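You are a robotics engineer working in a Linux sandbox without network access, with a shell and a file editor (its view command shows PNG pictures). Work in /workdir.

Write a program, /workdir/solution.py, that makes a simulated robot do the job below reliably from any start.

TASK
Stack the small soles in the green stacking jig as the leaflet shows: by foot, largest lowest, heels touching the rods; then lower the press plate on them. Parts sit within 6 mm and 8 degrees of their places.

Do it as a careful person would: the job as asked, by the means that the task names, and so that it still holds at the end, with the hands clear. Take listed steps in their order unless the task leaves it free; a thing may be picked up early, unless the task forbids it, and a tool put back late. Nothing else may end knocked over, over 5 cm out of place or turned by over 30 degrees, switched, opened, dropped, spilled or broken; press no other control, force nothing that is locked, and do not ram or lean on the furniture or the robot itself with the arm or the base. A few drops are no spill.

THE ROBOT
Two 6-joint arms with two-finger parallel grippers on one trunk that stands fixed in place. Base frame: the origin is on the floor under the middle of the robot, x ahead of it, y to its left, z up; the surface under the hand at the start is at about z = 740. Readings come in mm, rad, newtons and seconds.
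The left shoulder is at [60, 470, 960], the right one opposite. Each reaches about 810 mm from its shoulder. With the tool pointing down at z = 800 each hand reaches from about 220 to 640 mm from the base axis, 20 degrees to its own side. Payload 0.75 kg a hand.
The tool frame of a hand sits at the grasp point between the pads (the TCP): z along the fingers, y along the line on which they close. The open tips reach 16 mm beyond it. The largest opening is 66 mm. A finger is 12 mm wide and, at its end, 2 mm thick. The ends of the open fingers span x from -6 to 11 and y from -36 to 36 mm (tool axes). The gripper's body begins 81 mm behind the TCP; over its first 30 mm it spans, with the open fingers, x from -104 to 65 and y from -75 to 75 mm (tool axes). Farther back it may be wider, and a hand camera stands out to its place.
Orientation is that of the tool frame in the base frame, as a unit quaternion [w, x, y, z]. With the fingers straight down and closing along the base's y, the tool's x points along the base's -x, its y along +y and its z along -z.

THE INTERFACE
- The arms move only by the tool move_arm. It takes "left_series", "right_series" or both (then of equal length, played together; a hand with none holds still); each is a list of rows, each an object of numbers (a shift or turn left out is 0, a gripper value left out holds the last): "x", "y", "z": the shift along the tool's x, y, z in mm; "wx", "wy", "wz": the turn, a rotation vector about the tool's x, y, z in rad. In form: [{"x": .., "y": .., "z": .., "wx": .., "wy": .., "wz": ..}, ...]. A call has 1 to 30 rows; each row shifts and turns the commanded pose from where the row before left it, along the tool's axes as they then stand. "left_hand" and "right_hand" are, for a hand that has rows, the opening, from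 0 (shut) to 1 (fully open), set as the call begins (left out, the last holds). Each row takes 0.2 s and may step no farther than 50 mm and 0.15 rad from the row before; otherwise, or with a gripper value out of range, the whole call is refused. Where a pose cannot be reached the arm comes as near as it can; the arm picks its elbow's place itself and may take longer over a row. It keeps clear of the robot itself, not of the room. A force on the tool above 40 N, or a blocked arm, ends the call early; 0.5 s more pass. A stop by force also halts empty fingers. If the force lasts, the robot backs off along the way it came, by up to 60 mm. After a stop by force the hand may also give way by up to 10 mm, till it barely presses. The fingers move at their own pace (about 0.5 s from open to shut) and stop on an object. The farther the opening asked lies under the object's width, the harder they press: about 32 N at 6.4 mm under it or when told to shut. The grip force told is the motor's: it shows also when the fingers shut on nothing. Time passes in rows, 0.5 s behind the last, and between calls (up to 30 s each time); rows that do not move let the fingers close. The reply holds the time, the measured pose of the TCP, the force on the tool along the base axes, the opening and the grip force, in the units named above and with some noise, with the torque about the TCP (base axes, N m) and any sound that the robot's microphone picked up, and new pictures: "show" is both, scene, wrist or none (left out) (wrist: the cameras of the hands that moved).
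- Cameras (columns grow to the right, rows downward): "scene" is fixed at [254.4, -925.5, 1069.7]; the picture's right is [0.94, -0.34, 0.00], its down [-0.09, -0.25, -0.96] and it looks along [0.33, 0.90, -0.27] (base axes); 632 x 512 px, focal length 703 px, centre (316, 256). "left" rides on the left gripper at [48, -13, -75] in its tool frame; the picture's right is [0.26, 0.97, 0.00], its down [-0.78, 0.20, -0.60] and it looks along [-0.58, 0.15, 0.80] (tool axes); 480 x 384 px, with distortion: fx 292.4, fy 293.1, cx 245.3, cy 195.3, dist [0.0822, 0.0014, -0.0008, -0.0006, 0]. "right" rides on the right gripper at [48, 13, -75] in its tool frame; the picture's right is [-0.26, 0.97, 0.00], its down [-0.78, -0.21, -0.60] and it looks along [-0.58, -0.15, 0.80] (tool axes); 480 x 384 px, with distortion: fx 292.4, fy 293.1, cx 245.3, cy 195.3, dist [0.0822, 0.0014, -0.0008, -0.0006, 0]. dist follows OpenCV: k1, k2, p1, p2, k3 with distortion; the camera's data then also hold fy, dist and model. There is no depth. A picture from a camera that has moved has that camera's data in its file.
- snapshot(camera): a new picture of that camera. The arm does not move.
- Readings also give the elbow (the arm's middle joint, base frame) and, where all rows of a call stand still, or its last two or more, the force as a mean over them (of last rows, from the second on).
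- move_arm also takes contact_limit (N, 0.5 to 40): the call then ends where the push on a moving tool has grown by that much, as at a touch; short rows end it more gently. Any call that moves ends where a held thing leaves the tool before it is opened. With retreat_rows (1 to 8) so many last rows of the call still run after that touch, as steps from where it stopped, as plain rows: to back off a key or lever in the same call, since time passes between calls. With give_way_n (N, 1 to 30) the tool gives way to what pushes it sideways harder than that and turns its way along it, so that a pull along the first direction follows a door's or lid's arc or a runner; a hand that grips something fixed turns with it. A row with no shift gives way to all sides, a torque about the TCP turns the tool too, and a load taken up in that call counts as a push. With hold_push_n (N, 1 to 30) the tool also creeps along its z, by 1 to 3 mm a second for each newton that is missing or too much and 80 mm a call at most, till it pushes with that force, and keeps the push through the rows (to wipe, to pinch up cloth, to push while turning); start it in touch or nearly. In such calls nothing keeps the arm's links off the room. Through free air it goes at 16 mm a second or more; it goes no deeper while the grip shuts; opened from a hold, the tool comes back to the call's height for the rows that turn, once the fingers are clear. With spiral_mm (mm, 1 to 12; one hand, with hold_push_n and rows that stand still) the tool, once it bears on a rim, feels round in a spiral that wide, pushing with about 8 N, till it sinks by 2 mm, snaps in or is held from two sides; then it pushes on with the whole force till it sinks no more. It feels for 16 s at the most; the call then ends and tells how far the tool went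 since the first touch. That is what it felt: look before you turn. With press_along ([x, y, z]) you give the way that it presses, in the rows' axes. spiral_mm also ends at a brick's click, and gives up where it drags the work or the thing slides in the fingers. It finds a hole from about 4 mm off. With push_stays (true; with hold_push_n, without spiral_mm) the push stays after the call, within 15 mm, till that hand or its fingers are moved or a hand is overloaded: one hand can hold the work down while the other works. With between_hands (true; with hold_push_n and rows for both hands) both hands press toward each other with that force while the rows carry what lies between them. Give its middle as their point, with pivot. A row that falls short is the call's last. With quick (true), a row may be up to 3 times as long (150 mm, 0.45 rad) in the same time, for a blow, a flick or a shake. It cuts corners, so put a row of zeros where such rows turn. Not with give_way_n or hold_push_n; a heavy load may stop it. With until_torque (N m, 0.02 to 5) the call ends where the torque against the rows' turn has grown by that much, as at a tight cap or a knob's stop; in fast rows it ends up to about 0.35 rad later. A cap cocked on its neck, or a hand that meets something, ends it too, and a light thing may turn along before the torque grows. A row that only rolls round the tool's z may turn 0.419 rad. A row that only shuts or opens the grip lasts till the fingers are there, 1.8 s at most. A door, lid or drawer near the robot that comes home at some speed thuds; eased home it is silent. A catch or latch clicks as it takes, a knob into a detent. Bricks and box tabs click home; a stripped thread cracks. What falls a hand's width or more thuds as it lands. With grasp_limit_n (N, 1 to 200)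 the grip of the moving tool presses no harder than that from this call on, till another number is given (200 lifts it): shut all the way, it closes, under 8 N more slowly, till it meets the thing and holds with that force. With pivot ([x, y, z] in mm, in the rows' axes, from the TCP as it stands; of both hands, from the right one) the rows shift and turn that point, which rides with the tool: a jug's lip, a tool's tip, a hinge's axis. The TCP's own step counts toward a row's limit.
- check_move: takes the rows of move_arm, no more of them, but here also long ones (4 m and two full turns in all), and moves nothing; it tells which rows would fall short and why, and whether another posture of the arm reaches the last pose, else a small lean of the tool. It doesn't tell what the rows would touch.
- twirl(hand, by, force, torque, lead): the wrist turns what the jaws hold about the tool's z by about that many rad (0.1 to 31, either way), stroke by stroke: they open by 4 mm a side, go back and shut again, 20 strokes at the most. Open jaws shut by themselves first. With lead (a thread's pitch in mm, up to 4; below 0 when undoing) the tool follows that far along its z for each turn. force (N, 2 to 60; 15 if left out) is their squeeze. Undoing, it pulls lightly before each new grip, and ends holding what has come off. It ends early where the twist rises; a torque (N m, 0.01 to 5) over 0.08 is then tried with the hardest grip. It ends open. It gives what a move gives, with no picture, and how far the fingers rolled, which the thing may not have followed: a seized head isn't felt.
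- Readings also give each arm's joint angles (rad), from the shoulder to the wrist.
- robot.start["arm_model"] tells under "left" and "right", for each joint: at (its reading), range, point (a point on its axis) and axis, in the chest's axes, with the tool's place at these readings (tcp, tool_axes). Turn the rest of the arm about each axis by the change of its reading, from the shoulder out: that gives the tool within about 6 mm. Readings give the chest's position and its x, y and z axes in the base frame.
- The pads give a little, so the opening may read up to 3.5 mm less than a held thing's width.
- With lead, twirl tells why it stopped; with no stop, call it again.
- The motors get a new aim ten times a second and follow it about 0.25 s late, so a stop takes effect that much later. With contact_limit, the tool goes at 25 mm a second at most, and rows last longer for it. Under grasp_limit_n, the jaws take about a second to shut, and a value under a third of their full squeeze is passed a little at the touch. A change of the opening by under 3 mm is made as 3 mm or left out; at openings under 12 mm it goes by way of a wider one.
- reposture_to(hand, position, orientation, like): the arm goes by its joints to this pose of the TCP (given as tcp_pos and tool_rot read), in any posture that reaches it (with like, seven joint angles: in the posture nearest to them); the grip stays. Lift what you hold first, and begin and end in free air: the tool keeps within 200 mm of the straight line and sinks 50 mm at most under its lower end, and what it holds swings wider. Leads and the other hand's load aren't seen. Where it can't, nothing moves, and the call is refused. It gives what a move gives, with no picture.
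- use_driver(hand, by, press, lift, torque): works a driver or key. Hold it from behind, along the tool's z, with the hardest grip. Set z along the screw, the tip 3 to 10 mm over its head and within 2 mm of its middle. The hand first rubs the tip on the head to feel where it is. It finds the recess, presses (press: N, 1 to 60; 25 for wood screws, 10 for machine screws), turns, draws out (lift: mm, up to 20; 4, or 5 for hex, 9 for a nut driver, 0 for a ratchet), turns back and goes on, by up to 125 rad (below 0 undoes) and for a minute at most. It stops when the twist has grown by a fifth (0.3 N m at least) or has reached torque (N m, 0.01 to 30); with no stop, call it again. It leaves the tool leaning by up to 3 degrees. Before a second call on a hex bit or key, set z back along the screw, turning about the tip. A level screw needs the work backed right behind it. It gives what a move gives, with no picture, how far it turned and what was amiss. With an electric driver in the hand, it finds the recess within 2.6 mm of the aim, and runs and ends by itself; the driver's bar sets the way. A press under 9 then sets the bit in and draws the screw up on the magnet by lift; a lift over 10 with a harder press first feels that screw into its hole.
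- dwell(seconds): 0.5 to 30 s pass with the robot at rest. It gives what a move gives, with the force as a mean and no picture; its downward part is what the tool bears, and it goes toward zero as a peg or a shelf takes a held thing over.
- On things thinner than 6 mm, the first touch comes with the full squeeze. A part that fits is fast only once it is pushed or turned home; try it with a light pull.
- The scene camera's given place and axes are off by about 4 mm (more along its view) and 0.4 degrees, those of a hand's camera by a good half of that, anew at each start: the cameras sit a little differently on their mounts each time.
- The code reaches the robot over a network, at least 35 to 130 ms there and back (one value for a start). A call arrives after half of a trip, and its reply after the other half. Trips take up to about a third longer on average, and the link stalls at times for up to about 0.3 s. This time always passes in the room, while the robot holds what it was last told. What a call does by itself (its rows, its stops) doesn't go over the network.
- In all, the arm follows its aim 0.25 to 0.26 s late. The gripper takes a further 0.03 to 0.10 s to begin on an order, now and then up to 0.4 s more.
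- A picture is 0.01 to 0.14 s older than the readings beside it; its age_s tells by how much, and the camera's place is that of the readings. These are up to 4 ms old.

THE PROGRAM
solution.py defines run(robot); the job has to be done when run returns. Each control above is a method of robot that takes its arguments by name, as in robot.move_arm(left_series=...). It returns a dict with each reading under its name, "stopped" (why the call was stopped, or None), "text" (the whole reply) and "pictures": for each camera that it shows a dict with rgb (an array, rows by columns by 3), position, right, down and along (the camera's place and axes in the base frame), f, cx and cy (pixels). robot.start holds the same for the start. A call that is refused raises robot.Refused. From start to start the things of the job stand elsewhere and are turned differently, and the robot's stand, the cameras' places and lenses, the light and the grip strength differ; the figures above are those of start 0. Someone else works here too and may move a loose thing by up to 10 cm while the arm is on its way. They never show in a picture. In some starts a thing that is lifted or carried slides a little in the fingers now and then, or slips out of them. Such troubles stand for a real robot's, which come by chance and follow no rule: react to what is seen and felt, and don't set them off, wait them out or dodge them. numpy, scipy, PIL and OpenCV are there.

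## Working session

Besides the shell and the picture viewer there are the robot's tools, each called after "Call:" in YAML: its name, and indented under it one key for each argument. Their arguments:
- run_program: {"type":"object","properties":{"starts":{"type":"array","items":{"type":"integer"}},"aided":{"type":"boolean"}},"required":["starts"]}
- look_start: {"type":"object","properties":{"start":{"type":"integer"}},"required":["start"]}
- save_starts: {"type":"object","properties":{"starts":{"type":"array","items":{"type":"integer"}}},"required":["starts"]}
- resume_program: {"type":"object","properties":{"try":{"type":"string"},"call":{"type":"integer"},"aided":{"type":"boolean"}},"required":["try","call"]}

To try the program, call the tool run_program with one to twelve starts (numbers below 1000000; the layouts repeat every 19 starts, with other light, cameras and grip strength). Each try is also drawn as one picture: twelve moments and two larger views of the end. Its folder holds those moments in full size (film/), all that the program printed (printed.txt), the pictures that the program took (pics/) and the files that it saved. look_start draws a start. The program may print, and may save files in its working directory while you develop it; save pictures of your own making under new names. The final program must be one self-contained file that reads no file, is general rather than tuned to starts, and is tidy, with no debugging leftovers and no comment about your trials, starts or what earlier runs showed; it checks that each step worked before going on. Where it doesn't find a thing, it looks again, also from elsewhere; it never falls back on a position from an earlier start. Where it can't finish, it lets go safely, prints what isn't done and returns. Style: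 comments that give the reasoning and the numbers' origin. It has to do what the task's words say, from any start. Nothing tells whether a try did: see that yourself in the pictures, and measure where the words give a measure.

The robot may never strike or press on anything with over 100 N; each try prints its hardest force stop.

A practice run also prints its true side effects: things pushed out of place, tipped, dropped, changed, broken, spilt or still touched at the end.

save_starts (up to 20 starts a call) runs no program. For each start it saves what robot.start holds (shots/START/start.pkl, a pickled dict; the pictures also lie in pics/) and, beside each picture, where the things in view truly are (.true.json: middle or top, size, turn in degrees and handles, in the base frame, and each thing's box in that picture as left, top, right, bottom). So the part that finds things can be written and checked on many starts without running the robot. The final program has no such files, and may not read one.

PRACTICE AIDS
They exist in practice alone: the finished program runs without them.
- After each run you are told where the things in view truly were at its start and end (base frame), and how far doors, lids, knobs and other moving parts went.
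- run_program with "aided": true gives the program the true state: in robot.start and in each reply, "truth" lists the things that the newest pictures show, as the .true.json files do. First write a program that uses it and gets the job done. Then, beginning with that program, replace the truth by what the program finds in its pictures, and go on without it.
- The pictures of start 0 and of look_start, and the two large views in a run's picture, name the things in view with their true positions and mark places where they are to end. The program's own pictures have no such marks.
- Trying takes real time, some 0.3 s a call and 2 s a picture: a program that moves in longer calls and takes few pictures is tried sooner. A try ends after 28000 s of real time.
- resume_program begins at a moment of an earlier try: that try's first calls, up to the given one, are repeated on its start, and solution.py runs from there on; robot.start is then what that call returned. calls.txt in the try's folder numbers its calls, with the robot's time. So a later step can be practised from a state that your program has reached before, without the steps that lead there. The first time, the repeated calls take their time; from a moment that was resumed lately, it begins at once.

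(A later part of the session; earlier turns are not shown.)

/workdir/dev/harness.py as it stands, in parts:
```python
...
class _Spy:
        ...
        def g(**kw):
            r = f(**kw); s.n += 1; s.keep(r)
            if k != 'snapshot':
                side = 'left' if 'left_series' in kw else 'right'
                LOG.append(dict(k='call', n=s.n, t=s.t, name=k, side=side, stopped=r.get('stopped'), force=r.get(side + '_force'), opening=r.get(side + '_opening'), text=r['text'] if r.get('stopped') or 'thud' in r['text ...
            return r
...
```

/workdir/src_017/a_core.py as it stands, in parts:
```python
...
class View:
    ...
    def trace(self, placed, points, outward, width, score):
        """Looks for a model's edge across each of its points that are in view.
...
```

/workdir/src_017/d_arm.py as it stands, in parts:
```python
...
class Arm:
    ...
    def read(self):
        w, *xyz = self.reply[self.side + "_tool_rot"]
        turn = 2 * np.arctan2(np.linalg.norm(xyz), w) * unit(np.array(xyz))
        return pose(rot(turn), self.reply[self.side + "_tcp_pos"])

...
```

Call:
run_program:
  starts: [21,23,24,25,28,32,34,36]
  aided: true

```text
start 21: the program ran to its end; ended at 737 s after 394 calls; force stops 0; side effects: none; picture: runs/019_start21/film.png
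truly, at the start (base frame, mm): red-dot right sole middle [512.0, 355.0, 758.0], turned -86.0 degrees; yellow-dot left sole middle [571.0, 278.0, 758.0], turned -88.0 degrees; green-dot right sole middle [510.0, 177.0, 758.0], turned -91.0 degrees; blue-dot left sole middle [404.0, 273.0, 758.0], turned -3.0 degrees; green-dot left sole middle [549.0, -203.0, 758.0], turned -91.0 degrees; yellow-dot right sole middle [520.0, -320.0, 758.0], turned -85.0 degrees; red-dot left sole middle [508.0, -410.0, 758.0], turned -93.0 degrees; blue-dot right sole middle [309.0, 215.0, 758.0], turned -166.0 degrees; press plate middle [373.0, -265.0, 773.0], turned 72.0 degrees; sole board middle [455.0, 264.0, 744.0], turned -89.0 degrees; stacking jig middle [490.0, -30.0, 796.0], turned -90.0 degrees; press plate board middle [450.0, -320.0, 748.0], turned -90.0 degrees; stacking leaflet middle [758.0, -87.0, 873.0], turned -92.0 degrees
truly, at the end (base frame, mm): red-dot right sole middle [484.0, -83.0, 782.0], turned -89.0 degrees; yellow-dot left sole middle [465.0, 23.0, 820.0], turned -90.0 degrees; green-dot right sole middle [491.0, -82.0, 763.0], turned -88.0 degrees; blue-dot left sole middle [473.0, 24.0, 801.0], turned -90.0 degrees; green-dot left sole middle [488.0, 22.0, 763.0], turned -91.0 degrees; yellow-dot right sole middle [465.0, -83.0, 820.0], turned -89.0 degrees; red-dot left sole middle [482.0, 22.0, 782.0], turned -91.0 degrees; blue-dot right sole middle [474.0, -83.0, 801.0], turned -89.0 degrees; press plate middle [435.0, -29.0, 847.0], turned -90.0 degrees; press plate board middle [450.0, -320.0, 748.0], turned -90.0 degrees; sole board middle [455.0, 264.0, 744.0], turned -89.0 degrees
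the green-dot right sole is no longer where it was
The soles are stacked and the press plate lies on them.
calls 394 sim 736 real 362

start 23: the program ran to its end; ended at 940 s after 496 calls; force stops 0; side effects: none; picture: runs/019_start23/film.png
truly, at the start (base frame, mm): red-dot right sole middle [531.0, 331.0, 758.0], turned 49.0 degrees; yellow-dot left sole middle [520.0, 210.0, 758.0], turned -94.0 degrees; green-dot right sole middle [502.0, 123.0, 758.0], turned -92.0 degrees; blue-dot left sole middle [398.0, 220.0, 758.0], turned -4.0 degrees; green-dot left sole middle [519.0, -271.0, 758.0], turned -90.0 degrees; yellow-dot right sole middle [533.0, -359.0, 758.0], turned -87.0 degrees; red-dot left sole middle [534.0, -485.0, 758.0], turned 72.0 degrees; blue-dot right sole middle [330.0, 170.0, 758.0], turned 179.0 degrees; press plate middle [303.0, -339.0, 765.0], turned 88.0 degrees; sole board middle [450.0, 210.0, 744.0], turned -90.0 degrees; stacking jig middle [490.0, -80.0, 796.0], turned -90.0 degrees; press plate board middle [463.0, -357.0, 748.0], turned -92.0 degrees
truly, at the end (base frame, mm): red-dot right sole middle [483.0, -133.0, 782.0], turned -89.0 degrees; yellow-dot left sole middle [466.0, -29.0, 820.0], turned -93.0 degrees; green-dot right sole middle [490.0, -133.0, 763.0], turned -89.0 degrees; blue-dot left sole middle [473.0, -27.0, 801.0], turned -91.0 degrees; green-dot left sole middle [489.0, -26.0, 763.0], turned -90.0 degrees; yellow-dot right sole middle [464.0, -133.0, 820.0], turned -90.0 degrees; red-dot left sole middle [482.0, -27.0, 782.0], turned -91.0 degrees; blue-dot right sole middle [474.0, -133.0, 801.0], turned -89.0 degrees; press plate middle [436.0, -79.0,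 847.0], turned -90.0 degrees; press plate board middle [463.0, -357.0, 748.0], turned -92.0 degrees; sole board middle [450.0, 210.0, 744.0], turned -90.0 degrees
the right arm finds no place to look from
the yellow-dot left sole is no longer where it was
the right arm finds no place to look from
the press plate is not to be found
The soles are stacked and the press plate lies on them.
calls 496 sim 940 real 457

start 24: the program ran to its end; ended at 1073 s after 622 calls; force stops 0; side effects: none; picture: runs/019_start24/film.png
truly, at the start (base frame, mm): red-dot right sole middle [563.0, 402.0, 758.0], turned -88.0 degrees; yellow-dot left sole middle [573.0, 311.0, 758.0], turned -95.0 degrees; green-dot right sole middle [553.0, 224.0, 758.0], turned -93.0 degrees; blue-dot left sole middle [452.0, 324.0, 758.0], turned -5.0 degrees; green-dot left sole middle [559.0, -178.0, 758.0], turned -94.0 degrees; yellow-dot right sole middle [568.0, -266.0, 758.0], turned -91.0 degrees; red-dot left sole middle [547.0, -355.0, 758.0], turned -99.0 degrees; blue-dot right sole middle [383.0, 275.0, 758.0], turned 178.0 degrees; press plate middle [388.0, -310.0, 772.0], turned 99.0 degrees; press plate board middle [498.0, -260.0, 748.0], turned -96.0 degrees; stacking jig middle [540.0, 20.0, 796.0], turned -90.0 degrees; sole board middle [503.0, 313.0, 744.0], turned -91.0 degrees
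truly, at the end (base frame, mm): red-dot right sole middle [532.0, -33.0, 782.0], turned -89.0 degrees; yellow-dot left sole middle [515.0, 73.0, 820.0], turned -91.0 degrees; green-dot right sole middle [539.0, -29.0, 763.0], turned -87.0 degrees; blue-dot left sole middle [524.0, 72.0, 801.0], turned -92.0 degrees; green-dot left sole middle [539.0, 73.0, 763.0], turned -91.0 degrees; yellow-dot right sole middle [514.0, -32.0, 820.0], turned -88.0 degrees; red-dot left sole middle [531.0, 74.0, 782.0], turned -90.0 degrees; blue-dot right sole middle [524.0, -33.0, 801.0], turned -89.0 degrees; press plate middle [485.0, 20.0, 847.0], turned -90.0 degrees; sole board middle [503.0, 313.0, 744.0], turned -91.0 degrees; press plate board middle [498.0, -260.0, 748.0], turned -96.0 degrees
the green-dot left sole cannot be put there as it is held
the red-dot right sole cannot be put there as it is held
the right arm stopped: stopped in row 4 (right hand): the held thing left the tool; the commanded pose is now the measured one
the red-dot right sole cannot be put there as it is held
The soles are stacked and the press plate lies on them.
calls 622 sim 1073 real 538

start 25: the program ran to its end; ended at 857 s after 480 calls; force stops 0; side effects: none; picture: runs/019_start25/film.png
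truly, at the start (base frame, mm): red-dot right sole middle [558.0, 400.0, 758.0], turned -87.0 degrees; yellow-dot left sole middle [570.0, 310.0, 758.0], turned -94.0 degrees; green-dot right sole middle [552.0, 222.0, 758.0], turned -92.0 degrees; blue-dot left sole middle [448.0, 320.0, 758.0], turned -4.0 degrees; green-dot left sole middle [554.0, -169.0, 758.0], turned -87.0 degrees; yellow-dot right sole middle [573.0, -256.0, 758.0], turned -84.0 degrees; red-dot left sole middle [590.0, -367.0, 758.0], turned 124.0 degrees; blue-dot right sole middle [380.0, 270.0, 758.0], turned 179.0 degrees; press plate middle [403.0, -259.0, 773.0], turned -89.0 degrees; press plate board middle [503.0, -257.0, 748.0], turned -89.0 degrees; stacking jig middle [540.0, 20.0, 796.0], turned -90.0 degrees; sole board middle [500.0, 310.0, 744.0], turned -90.0 degrees
truly, at the end (base frame, mm): red-dot right sole middle [531.0, -35.0, 782.0], turned -90.0 degrees; yellow-dot left sole middle [515.0, 74.0, 820.0], turned -90.0 degrees; green-dot right sole middle [539.0, -31.0, 763.0], turned -88.0 degrees; blue-dot left sole middle [524.0, 73.0, 801.0], turned -91.0 degrees; green-dot left sole middle [539.0, 73.0, 763.0], turned -90.0 degrees; yellow-dot right sole middle [514.0, -32.0, 820.0], turned -87.0 degrees; red-dot left sole middle [533.0, 72.0, 782.0], turned -92.0 degrees; blue-dot right sole middle [524.0, -31.0, 801.0], turned -88.0 degrees; press plate middle [485.0, 21.0, 847.0], turned -90.0 degrees; sole board middle [500.0, 310.0, 744.0], turned -90.0 degrees; press plate board middle [503.0, -257.0, 748.0], turned -89.0 degrees
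the red-dot right sole is no longer where it was
The soles are stacked and the press plate lies on them.
calls 480 sim 857 real 433

start 28: the program ran to its end; ended at 601 s after 322 calls; force stops 0; side effects: none; picture: runs/019_start28/film.png
truly, at the start (base frame, mm): red-dot right sole middle [515.0, 454.0, 758.0], turned -83.0 degrees; yellow-dot left sole middle [533.0, 365.0, 758.0], turned -90.0 degrees; green-dot right sole middle [521.0, 276.0, 758.0], turned -88.0 degrees; blue-dot left sole middle [410.0, 367.0, 758.0], turned 0.0 degrees; green-dot left sole middle [500.0, -150.0, 758.0], turned 85.0 degrees; yellow-dot right sole middle [527.0, -235.0, 758.0], turned -86.0 degrees; red-dot left sole middle [513.0, -325.0, 758.0], turned -94.0 degrees; blue-dot right sole middle [346.0, 312.0, 758.0], turned -177.0 degrees; press plate middle [356.0, -311.0, 771.0], turned -75.0 degrees; press plate board middle [457.0, -233.0, 748.0], turned -91.0 degrees; stacking jig middle [490.0, 70.0, 796.0], turned -90.0 degrees; sole board middle [463.0, 360.0, 744.0], turned -86.0 degrees; stacking leaflet middle [752.0, 41.0, 873.0], turned -94.0 degrees
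truly, at the end (base frame, mm): red-dot right sole middle [481.0, 16.0, 782.0], turned -90.0 degrees; yellow-dot left sole middle [464.0, 123.0, 820.0], turned -91.0 degrees; green-dot right sole middle [488.0, 18.0, 763.0], turned -88.0 degrees; blue-dot left sole middle [473.0, 123.0, 801.0], turned -91.0 degrees; green-dot left sole middle [489.0, 122.0, 763.0], turned -90.0 degrees; yellow-dot right sole middle [464.0, 18.0, 820.0], turned -88.0 degrees; red-dot left sole middle [481.0, 123.0, 782.0], turned -91.0 degrees; blue-dot right sole middle [473.0, 17.0, 801.0], turned -89.0 degrees; press plate middle [434.0, 71.0, 847.0], turned -90.0 degrees; sole board middle [463.0, 360.0, 744.0], turned -86.0 degrees; press plate board middle [457.0, -233.0, 748.0], turned -91.0 degrees
The soles are stacked and the press plate lies on them.
calls 322 sim 600 real 306

start 32: the program ran to its end; ended at 848 s after 472 calls; force stops 0; side effects: none; picture: runs/019_start32/film.png
truly, at the start (base frame, mm): red-dot right sole middle [511.0, 393.0, 758.0], turned -89.0 degrees; yellow-dot left sole middle [557.0, 301.0, 758.0], turned 101.0 degrees; green-dot right sole middle [498.0, 216.0, 758.0], turned -94.0 degrees; blue-dot left sole middle [398.0, 318.0, 758.0], turned -6.0 degrees; green-dot left sole middle [519.0, -207.0, 758.0], turned -96.0 degrees; yellow-dot right sole middle [526.0, -296.0, 758.0], turned -93.0 degrees; red-dot left sole middle [502.0, -384.0, 758.0], turned -101.0 degrees; blue-dot right sole middle [328.0, 270.0, 758.0], turned 177.0 degrees; press plate middle [317.0, -357.0, 770.0], turned 104.0 degrees; press plate board middle [456.0, -287.0, 748.0], turned -98.0 degrees; stacking jig middle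 [490.0, 20.0, 796.0], turned -90.0 degrees; sole board middle [449.0, 305.0, 744.0], turned -92.0 degrees
truly, at the end (base frame, mm): red-dot right sole middle [482.0, -33.0, 782.0], turned -89.0 degrees; yellow-dot left sole middle [465.0, 74.0, 820.0], turned -90.0 degrees; green-dot right sole middle [490.0, -32.0, 763.0], turned -89.0 degrees; blue-dot left sole middle [474.0, 74.0, 801.0], turned -90.0 degrees; green-dot left sole middle [488.0, 73.0, 763.0], turned -90.0 degrees; yellow-dot right sole middle [465.0, -32.0, 820.0], turned -88.0 degrees; red-dot left sole middle [481.0, 73.0, 782.0], turned -91.0 degrees; blue-dot right sole middle [473.0, -33.0, 801.0], turned -90.0 degrees; press plate middle [436.0, 21.0, 847.0], turned -90.0 degrees; sole board middle [449.0, 305.0, 744.0], turned -92.0 degrees; press plate board middle [456.0, -287.0, 748.0], turned -98.0 degrees
the green-dot left sole is no longer where it was
The soles are stacked and the press plate lies on them.
calls 472 sim 848 real 427

start 34: the program ran to its end; ended at 610 s after 370 calls; force stops 0; side effects: none; picture: runs/019_start34/film.png
truly, at the start (base frame, mm): red-dot right sole middle [473.0, 395.0, 758.0], turned -91.0 degrees; yellow-dot left sole middle [480.0, 304.0, 758.0], turned -98.0 degrees; green-dot right sole middle [456.0, 218.0, 758.0], turned -96.0 degrees; blue-dot left sole middle [359.0, 322.0, 758.0], turned -8.0 degrees; green-dot left sole middle [438.0, -189.0, 758.0], turned -79.0 degrees; yellow-dot right sole middle [470.0, -273.0, 758.0], turned -76.0 degrees; red-dot left sole middle [473.0, -364.0, 758.0], turned -84.0 degrees; blue-dot right sole middle [288.0, 276.0, 758.0], turned 175.0 degrees;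 press plate middle [302.0, -301.0, 773.0], turned -81.0 degrees; stacking jig middle [440.0, 20.0, 796.0], turned -90.0 degrees; press plate board middle [401.0, -284.0, 748.0], turned -81.0 degrees; sole board middle [410.0, 309.0, 744.0], turned -94.0 degrees
truly, at the end (base frame, mm): red-dot right sole middle [434.0, -33.0, 782.0], turned -89.0 degrees; yellow-dot left sole middle [414.0, 74.0, 820.0], turned -90.0 degrees; green-dot right sole middle [441.0, -33.0, 763.0], turned -90.0 degrees; blue-dot left sole middle [424.0, 74.0, 801.0], turned -90.0 degrees; green-dot left sole middle [438.0, 74.0, 763.0], turned -90.0 degrees; yellow-dot right sole middle [414.0, -33.0, 820.0], turned -89.0 degrees; red-dot left sole middle [431.0, 72.0, 782.0], turned -92.0 degrees; blue-dot right sole middle [423.0, -33.0, 801.0], turned -89.0 degrees; press plate middle [385.0, 21.0, 847.0], turned -90.0 degrees; sole board middle [410.0, 309.0, 744.0], turned -94.0 degrees; press plate board middle [401.0, -284.0, 748.0], turned -81.0 degrees
The soles are stacked and the press plate lies on them.
calls 370 sim 610 real 318

start 36: the program ran to its end; ended at 831 s after 491 calls; force stops 0; side effects: none; picture: runs/019_start36/film.png
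truly, at the start (base frame, mm): red-dot right sole middle [526.0, 436.0, 758.0], turned -14.0 degrees; yellow-dot left sole middle [534.0, 294.0, 758.0], turned -100.0 degrees; green-dot right sole middle [507.0, 209.0, 758.0], turned -98.0 degrees; blue-dot left sole middle [414.0, 317.0, 758.0], turned -10.0 degrees; green-dot left sole middle [515.0, -179.0, 758.0], turned -86.0 degrees; yellow-dot right sole middle [535.0, -266.0, 758.0], turned -83.0 degrees; red-dot left sole middle [540.0, -374.0, 758.0], turned 63.0 degrees; blue-dot right sole middle [307.0, 292.0, 757.0], turned -3.0 degrees; press plate middle [365.0, -271.0, 773.0], turned -88.0 degrees; stacking jig middle [490.0, 20.0, 796.0], turned -90.0 degrees; press plate board middle [465.0, -268.0, 748.0], turned -88.0 degrees; sole board middle [464.0, 302.0, 744.0], turned -96.0 degrees
truly, at the end (base frame, mm): red-dot right sole middle [483.0, -32.0, 782.0], turned -88.0 degrees; yellow-dot left sole middle [464.0, 73.0, 820.0], turned -91.0 degrees; green-dot right sole middle [490.0, -33.0, 763.0], turned -89.0 degrees; blue-dot left sole middle [473.0, 73.0, 801.0], turned -91.0 degrees; green-dot left sole middle [489.0, 73.0, 763.0], turned -91.0 degrees; yellow-dot right sole middle [464.0, -32.0, 820.0], turned -88.0 degrees; red-dot left sole middle [482.0, 73.0, 782.0], turned -91.0 degrees; blue-dot right sole middle [473.0, -33.0, 801.0], turned -89.0 degrees; press plate middle [435.0, 20.0, 847.0], turned -90.0 degrees; sole board middle [464.0, 302.0, 744.0], turned -96.0 degrees; press plate board middle [465.0, -268.0, 748.0], turned -88.0 degrees
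the blue-dot left sole is no longer where it was
The soles are stacked and the press plate lies on them.
calls 491 sim 831 real 398
```

```bash
cd /workdir && cp -r src src_019; python3 dev/sum.py 019
```

```text
019_start21 gL:r> gL:lr-3 =(-1,-1,-1°) gR:l> gR:r [125 the green-dot right sole is no longer where it was] gR:r {140 slide 1 -1 4 -0 -1 1 s0.73} =(-1,1,2°) rL:r> rL:lr-3 =(-1,-2,-1°) rR:l> rR:r =(-1,1,1°) bL:l =(-1,0,0°) bR:l> bR:r =(-1,1,1°) yL:l =(-1,-0,-0°) yR:r =(-2,0,0°) pP:r =(-0,1,-0°)
019_start23 [73 the right arm finds no place to look from] gL:rr3 =(-1,0,-0°) gR:l> gR:r =(-1,0,0°) rL:rr4 =(-1,-0,-1°) rR:l> rR:r =(-1,0,1°) bL:l> bL:rr3 =(-1,-1,-2°) bR:l> bR:r bR:r =(-1,-0,0°) yL:l [341 the yellow-dot left sole is no longer where it was] yL:lr-9 =(-0,-3,-3°) yR:r =(-2,-0,0°) [448 the right arm finds no place to look from] [454 the press plate is not to be found] pP:r =(-0,0,0°)
019_start24 gL:r> gL:l {85 slide 6 -0 -2 -1 -0 4 s1.00} [85 the green-dot left sole cannot be put there as it is held] gL:lr-3 =(-1,-1,-1°) gR:l> gR:rr9 =(-1,3,2°) rL:r> rL:l rL:l =(-1,-0,-0°) rR:l> rR:r [287 the red-dot right sole cannot be put there as it is held] [297 the right arm stopped: stopped in row 4 (right hand): the held thing left the tool; the co] =(-0,3,2°) =(-1,1,-0°) rR:r rR:r [363 the red-dot right sole cannot be put there as it is held] =(-0,3,2°) =(-0,0,-0°) rR:rr6 rR:rr4 =(-0,-0,0°) bL:lr-3 =(-1,-1,-1°) bR:l> bR:rr6 bR:rr6 =(-1,1,0°) yL:l =(-1,-1,-1°) yR:rr3 =(-2,1,2°) pP:r =(-0,-0,0°)
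019_start25 gL:r> gL:l =(-1,-0,-0°) gR:l> gR:rr9 =(-0,2,1°) rL:r> rL:l =(-1,-2,-2°) rR:l> [196 the red-dot right sole is no longer where it was] rR:l> rR:rr9 rR:r {257 slide -3 -0 -6 0 -1 2 s1.00}r3 =(-1,-1,-0°) bL:l bL:lr-3 =(-1,-1,-1°) bR:l> bR:rr12 =(-0,2,2°) yL:l =(-2,-0,-0°) yR:rr9 =(-2,2,3°) pP:r =(0,1,0°)
019_start28 gL:r> gL:l =(-0,-1,-0°) gR:l =(-1,1,2°) rL:r> rL:l =(-1,-1,-1°) rR:lr-3 =(-1,-1,0°) bL:l =(-1,-1,-1°) bR:lr-3 =(-1,-0,1°) yL:l =(-2,-0,-0°) yR:rr9 =(-1,1,2°) pP:r =(-1,1,0°)
019_start32 gL:r> gL:l [99 the green-dot left sole is no longer where it was] gL:l gL:l =(-1,-0,-0°) gR:l> gR:rr3 =(-1,1,0°) rL:r> rL:l =(-1,-1,-1°) rR:l> rR:r =(-1,1,1°) bL:l =(-1,0,0°) bR:l> bR:rr3 =(-1,0,0°) yL:l =(-2,0,-0°) yR:r =(-1,1,2°) pP:r =(1,1,0°)
019_start34 gL:r> gL:l =(-1,1,1°) gR:lr-3 =(-1,-0,0°) rL:r> rL:l rL:l =(-1,-2,-2°) rR:lr-3 =(-1,0,1°) bL:l bL:l =(-0,-0,-0°) bR:lr-6 =(-1,-0,1°) yL:l =(-2,0,0°) yR:r {332 slide 5 0 -2 1 0 3 s0.98} =(-2,1,1°) pP:r =(-1,2,0°)
019_start36 gL:r> gL:l gL:l =(-1,-1,-1°) gR:lr-12 =(-1,0,1°) rL:r> rL:l rL:l =(-1,-1,-0°) rR:lr-13 rR:r =(-1,2,1°) bL:l [270 the blue-dot left sole is no longer where it was] bL:l =(-1,-1,-1°) bR:l> bR:r bR:r =(-1,1,1°) yL:l yL:l =(-2,-1,-1°) yR:r =(-2,1,2°) pP:r =(0,1,-0°)
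```

```bash
cd /workdir && python3 dev/rolls.py 017 019; python3 - <<'E'
import re,glob
nums=lambda s:[float(x) for x in re.findall(r'-?\d+\.\d',s)]
for run in sorted(glob.glob('runs/019*')):
    L=open(run+'/trace.txt').read().split('\n'); let=None
    for i,l in enumerate(L):
        w=l.split()
        if len(w)<3: continue
        if w[2]=='LETGO': let=i if 'goal' in l else None
        if w[2]=='CHECK': let=None
        if w[2]=='PLAN' and let is not None:
            t=[x for x in L[let:i] if ' fit ' in x][-1]; m=[x for x in L[:let] if ' mv ' in x][-1]; g=[x for x in L[let:i] if 'let_go' in x][0]
            print(run[-2:],L[let][:3],L[let][16:].replace('-dot','').replace(' sole goal',''),'->',t[t.index(' (') :].split(' d(')[0],'| down',m[m.index('miss'):].split(' o ')[0],'| up',g[g.index('miss'):].split(' F ')[0]); let=None
E
```

```text
-20 -10.5 7 letgo [ -2.8  -2.6   5.8   0.  -12.5  -0.2] final [-0.9 -1.6 -0.7] sd [0.6 1.5 1.1] max [2.  4.8 2.7]
-10.5 -4.5 8 letgo [-3.1 -1.7  3.2  0.1 -8.2 -0.1] final [-0.9 -1.9 -1.8] sd [0.6 1.8 2. ] max [1.9 5.8 6. ]
-4.5 -2 13 letgo [-3.  -0.8  2.2 -0.1 -3.  -0.1] final [-1.  -0.4 -0.3] sd [0.4 0.7 0.9] max [1.5 1.8 1.5]
-2 2 62 letgo [-2.5 -0.2  1.1 -0.  -0.  -0.2] final [-1.2 -0.4 -0.2] sd [0.8 1.8 1.9] max [2.7 8.2 8.4]
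2 4.5 10 letgo [-2.3  0.4  1.7 -0.2  3.1 -0.1] final [-1.1 -0.1 -0.1] sd [0.5 1.2 1.4] max [2.  3.  3.1]
4.5 20 13 letgo [-2.5  2.2  3.3  0.   7.9 -0.2] final [-0.7  2.6  2.7] sd [1.  2.1 2.6] max [ 2.   8.6 10.5]
foot 1 40 [-2.3 -0.6  1.2 -0.  -0.1 -0.3] [-1.1 -1.1 -1.1] [0.9 1.8 1.7]
foot -1 22 [-2.8  0.4  0.9 -0.   0.1 -0.2] [-1.3  0.9  1.3] [0.5 1.  1.1]
23 309 blue right (-3.1 0.4 0.6 y0.2 r-0.1 p-0.2) ->  (-0.1 0.0 -0.1 y0.0 r-0.0 p0.0) | down miss [-0.2  0.3  1.5] [-0.1 -0.2  0.2] F [0.8, 1.3, 2.0] | up miss [-0.7 -0.9 -0.2] [-0.1 -0.2  0.2]
24 214 red left (0.5 -3.2 7.5 y0.0 r-0.7 p-0.9) ->  (0.4 0.2 0.2 y0.1 r-0.0 p0.0) | down miss [ 3.1 -3.   8.1] [-0.7 -0.9  0. ] F [1.2, -1.3, 0.6] | up miss [ 2.8 -2.1  4.9] [-0.3 -0.3  0.1]
24 408 red right (-3.7 1.3 2.7 y0.3 r6.0 p-0.2) ->  (-0.2 -0.5 0.2 y0.1 r-0.0 p-0.0) | down miss [-0.7  0.1  0.9] [ 0.  -0.2  0.3] F [-7.4, -5.7, 1.2] | up miss [1.2 2.4 3.9] [ 0.5 -0.5  0.1]
24 507 blue right (-2.7 3.3 2.7 y0.0 r6.4 p-0.4) ->  (0.1 -0.3 0.3 y0.0 r0.0 p-0.0) | down miss [0.2 2.2 1. ] [ 0.4 -0.4  0. ] F [0.0, 0.4, 0.6] | up miss [-2.1 -2.  -2. ] [-0.3  0.2 -0.1]
25 243 red right (-0.9 3.3 5.8 y-0.2 r9.1 p-0.6) ->  (0.2 -0.0 -0.1 y-0.0 r-0.0 p0.0) | down miss [1.9 1.8 2.5] [ 0.1 -0.6 -0.2] F [-3.6, -3.7, -0.8] | up miss [-2.1 -1.3 -1.7] [-0.4  0.3 -0. ]
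25 290 blue left (-2.8 -1.0 1.8 y0.0 r-0.0 p-0.3) ->  (0.2 0.5 -0.2 y-0.0 r0.0 p0.0) | down miss [ 0.1 -1.   2.7] [-0.  -0.3  0. ] F [-3.7, 4.3, 0.2] | up miss [ 0.3 -2.1  3.5] [-0.1 -0.  -0.1]
32 125 green left (-3.9 -0.8 1.3 y-0.6 r0.0 p-0.3) ->  (-0.2 0.1 -0.2 y-0.0 r-0.0 p-0.0) | down miss [-0.9 -0.5  2.1] [ 0.  -0.3 -0.6] F [-0.1, -0.6, 4.1] | up miss [0.1 0.  0.7] [ 0.1 -0.4 -0.2]
34 162 red left (-5.0 0.1 -0.3 y-0.3 r0.3 p0.3) ->  (-0.3 -0.2 -0.1 y-0.0 r0.0 p-0.0) | down miss [-1.8  0.1  0.8] [ 0.3  0.3 -0.3] F [-1.5, 1.6, 0.2] | up miss [ 1.  -1.2  0.1] [-0.   0.  -0.1]
34 235 blue left (-3.9 -0.4 0.7 y-0.0 r0.1 p-0.3) ->  (-0.2 -0.1 -0.1 y-0.0 r0.0 p0.0) | down miss [-1.  -0.4  1.6] [ 0.1 -0.3 -0. ] F [5.4, -4.2, -1.7] | up miss [0.  0.3 3.3] [-0.1 -0.4  0.2]
36  88 green left (1.1 -3.2 4.3 y0.2 r-0.5 p-0.6) ->  (-1.4 0.4 -0.1 y0.0 r-0.0 p0.0) | down miss [ 3.9 -3.1  4.9] [-0.5 -0.6  0.2] F [-4.7, 3.8, 1.2] | up miss [1.5 0.2 2.1] [-0.3 -0.6 -0.1]
36 180 red left (-0.2 -2.1 3.3 y0.1 r-0.7 p-0.3) ->  (-1.2 0.4 -0.2 y-0.0 r0.0 p0.0) | down miss [ 2.7 -1.9  4.2] [-0.7 -0.3  0.1] F [-1.3, 2.3, 1.4] | up miss [ 1.6 -1.6  1.7] [ 0.3 -0.   0.3]
36 236 red right (-1.1 -5.7 8.3 y0.0 r-12.7 p-0.7) ->  (-0.3 -0.1 0.1 y-0.1 r-0.0 p-0.0) | down miss [ 1.6 -3.4  3.5] [-0.7 -0.7  0. ] F [-1.5, 1.0, 0.6] | up miss [-0.2 -0.5  2.4] [-0.3 -0.3 -0.3]
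36 357 blue right (-2.8 -0.1 0.7 y0.1 r0.1 p-0.1) ->  (-0.2 -0.1 0.2 y0.0 r-0.0 p0.0) | down miss [ 0.1 -0.2  1.7] [ 0.1 -0.1  0.1] F [-3.7, -4.7, 0.4] | up miss [-1.   0.2 -0.4] [0.  0.1 0.4]
36 407 yellow left (-0.4 -2.8 2.4 y0.1 r-0.4 p-0.7) ->  (-1.2 0.6 -0.1 y-0.0 r0.0 p0.0) | down miss [ 2.4 -2.7  3.2] [-0.4 -0.7  0.1] F [-3.9, 4.3, 0.3] | up miss [ 1.7 -0.3  1. ] [-0.1 -0.3  0. ]
```

```bash
cd /workdir && awk '$1>=432 && $1<=470' runs/019_start23/trace.txt | grep -v "mv . settle" | cut -c1-180 | head -50
```

```text
433   821       mv l travel [ 66. 481. 237.] miss [2.  0.7 2.8] [-0.2 -0.7  0.5] F [-0.4, 0.4, 1.1] o 66.0 st518
435   823       mv l travel [-133.  517.  245.] miss [-1.1 -1.1  0.3] [-0.2  0.1 -0.1] F [3.0, -1.5, 1.6] o 66.0 st316
438   833       mv l park [-217.  508.  266.] miss [ 0.9 -0.6  2.8] [-0.  -0.1 -0.4] F [-0.7, 0.2, -2.8] o 66.0 st342
439   836       mv r travel [-114.  -93.  217.] miss [-3.   3.5 -0.2] [0.2 0.2 0.3] F [0.3, 0.2, 1.9] o 66.0 st488
441   839       mv r travel [-264. -473.  217.] miss [ 0.2 -2.  -0. ] [-0.2  0.2 -0. ] F [0.2, 0.3, 0.1] o 66.0 st284
443   843       mv r travel [  16. -393.  217.] miss [ 1.1 -2.4 -1.8] [-0.1 -0.4  0.3] F [-5.5, 0.0, -1.2] o 66.0 st499
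445   845       mv r travel [-114. -563.  217.] miss [-1.6  1.2  1.4] [ 0.  -0.1 -0.4] F [4.2, -2.0, 0.3] o 66.0 st421
447   848       mv r travel [-264. -603.  217.] miss [-1.4  0.7  0.2] [0.2 0.5 0.1] F [1.0, -1.7, 1.1] o 66.0 st345
448   848    fit search green-dot left sole v139 n37 s0.90 sc32 (299.0 -166.9 3.4 y27.8 r-13.6 p1.0) d(0.0 0.0 0.0 y0.0 r-0.0 p0.0) true(-2 54 -0.5 y0 t0)
448   848    fit search green-dot right sole v139 n39 s0.83 sc26 (296.6 -166.9 3.4 y27.0 r-11.6 p3.2) d(0.0 0.0 0.0 y0.0 r0.0 p0.0) true(0 -53 -0.5 y1 t0)
448   848 TROUBLE the right arm finds no place to look from
449   852       mv r travel [ 153. -559.  243.] miss [1.2 0.8 2.3] [-0.2  0.1  0.1] F [-3.9, 1.5, -0.7] o 66.0 st574
452   861       mv r park [-210. -332.  266.] miss [ 1.5 -0.5 -0.6] [ 0.1 -0.4  0.1] F [2.9, 0.9, 1.0] o 66.0 st350
453   863       mv l travel [ 38. 542. 218.] miss [ 0.5  1.6 -0.8] [0.2 0.  0. ] F [0.4, -0.8, 2.1] o 66.0 st521
454   863 TROUBLE the press plate is not to be found
455   865       mv l recover [ 39. 544. 217.] miss [-0.1  0.  -0.4] [0.  0.1 0. ] F [0.1, -0.2, 1.1] o 66.0 st521
456   870       mv l travel [-116.   -0.  241.] miss [-3.5 -0.8  0.8] [-0.4  0.2 -0.1] F [-2.3, 4.4, -1.0] o 66.0 st551
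458   872       mv l travel [-57.  68. 247.] miss [ 5.3  2.1 -0.6] [0.1 0.1 0.7] F [-5.5, 5.6, -2.0] o 66.0 st573
461   879       mv l park [-217.  508.  266.] miss [ 1.  -1.7  0.4] [ 0.1 -0.3 -0.5] F [2.5, -0.6, 1.1] o 66.0 st342
462   882       mv r travel [-168. -143.  217.] miss [ 0.9  2.1 -0.4] [ 0.  -0.1  0.2] F [0.5, 0.5, 1.3] o 66.0 st422
464   884       mv r travel [-114. -273.  217.] miss [ 0.  -0.2 -0.4] [-0.1  0.1 -0.5] F [3.5, 2.3, 0.2] o 66.0 st403
466   887       mv r travel [-244. -313.  217.] miss [-0.4 -1.4 -0.1] [-0.1  0.1  0.2] F [2.6, 1.4, 0.8] o 66.0 st296
467   887    fit search press plate v146 n123 s1.00 sc102 (-182.9 -260.1 -6.9 y177.7 r-0.0 p12.4) d(0.0 0.0 0.0 y0.0 r0.0 p-0.0) true(-187 -259 -6.0 y178 t12)
468   892       mv r travel [-216. -217.  108.] miss [0.2 0.7 1.3] [ 0.2 -0.1 -0.1] F [0.4, 0.0, 1.5] o 66.0 st219
469   892    fit track press plate v147 n148 s1.00 sc132 (-183.2 -260.0 -6.3 y177.6 r0.2 p12.4) d(0.2 -0.1 0.7 y-0.0 r0.3 p0.1) true(-187 -259 -6.0 y178 t12)
469   892 PLAN press plate right F x6 lean8/-13 roll0 goal
470   896       mv r travel [-193. -259.   79.] miss [-0.2 -1.7 -0.6] [ 0.  -0.1 -0.1] F [0.9, -0.6, 2.5] o 66.0 st251
```

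```bash
cd /workdir && wc -l src/*.py && cat build.sh && ls runs | tail -20
```

```text
  205 src/a_core.py
   54 src/b_jig.py
  275 src/c_things.py
  248 src/d_arm.py
  193 src/e_plan.py
  446 src/f_job.py
 1421 total
#!/bin/sh
# build.sh dev [extra.py] -> with the logging harness (extra.py may define EXPERIMENT(robot)); build.sh -> the plain program
cd /workdir
cat src/[a-z]_*.py > solution.py
[ "$1" = dev ] && cat dev/harness.py $2 >> solution.py
python3 -m py_compile solution.py && wc -l solution.py
014_start8
015_start1
015_start8
016_start0
016_start1
016_start10
016_start11
017_start0
017_start10
017_start11
017_start3
018_start11
019_start21
019_start23
019_start24
019_start25
019_start28
019_start32
019_start34
019_start36
```

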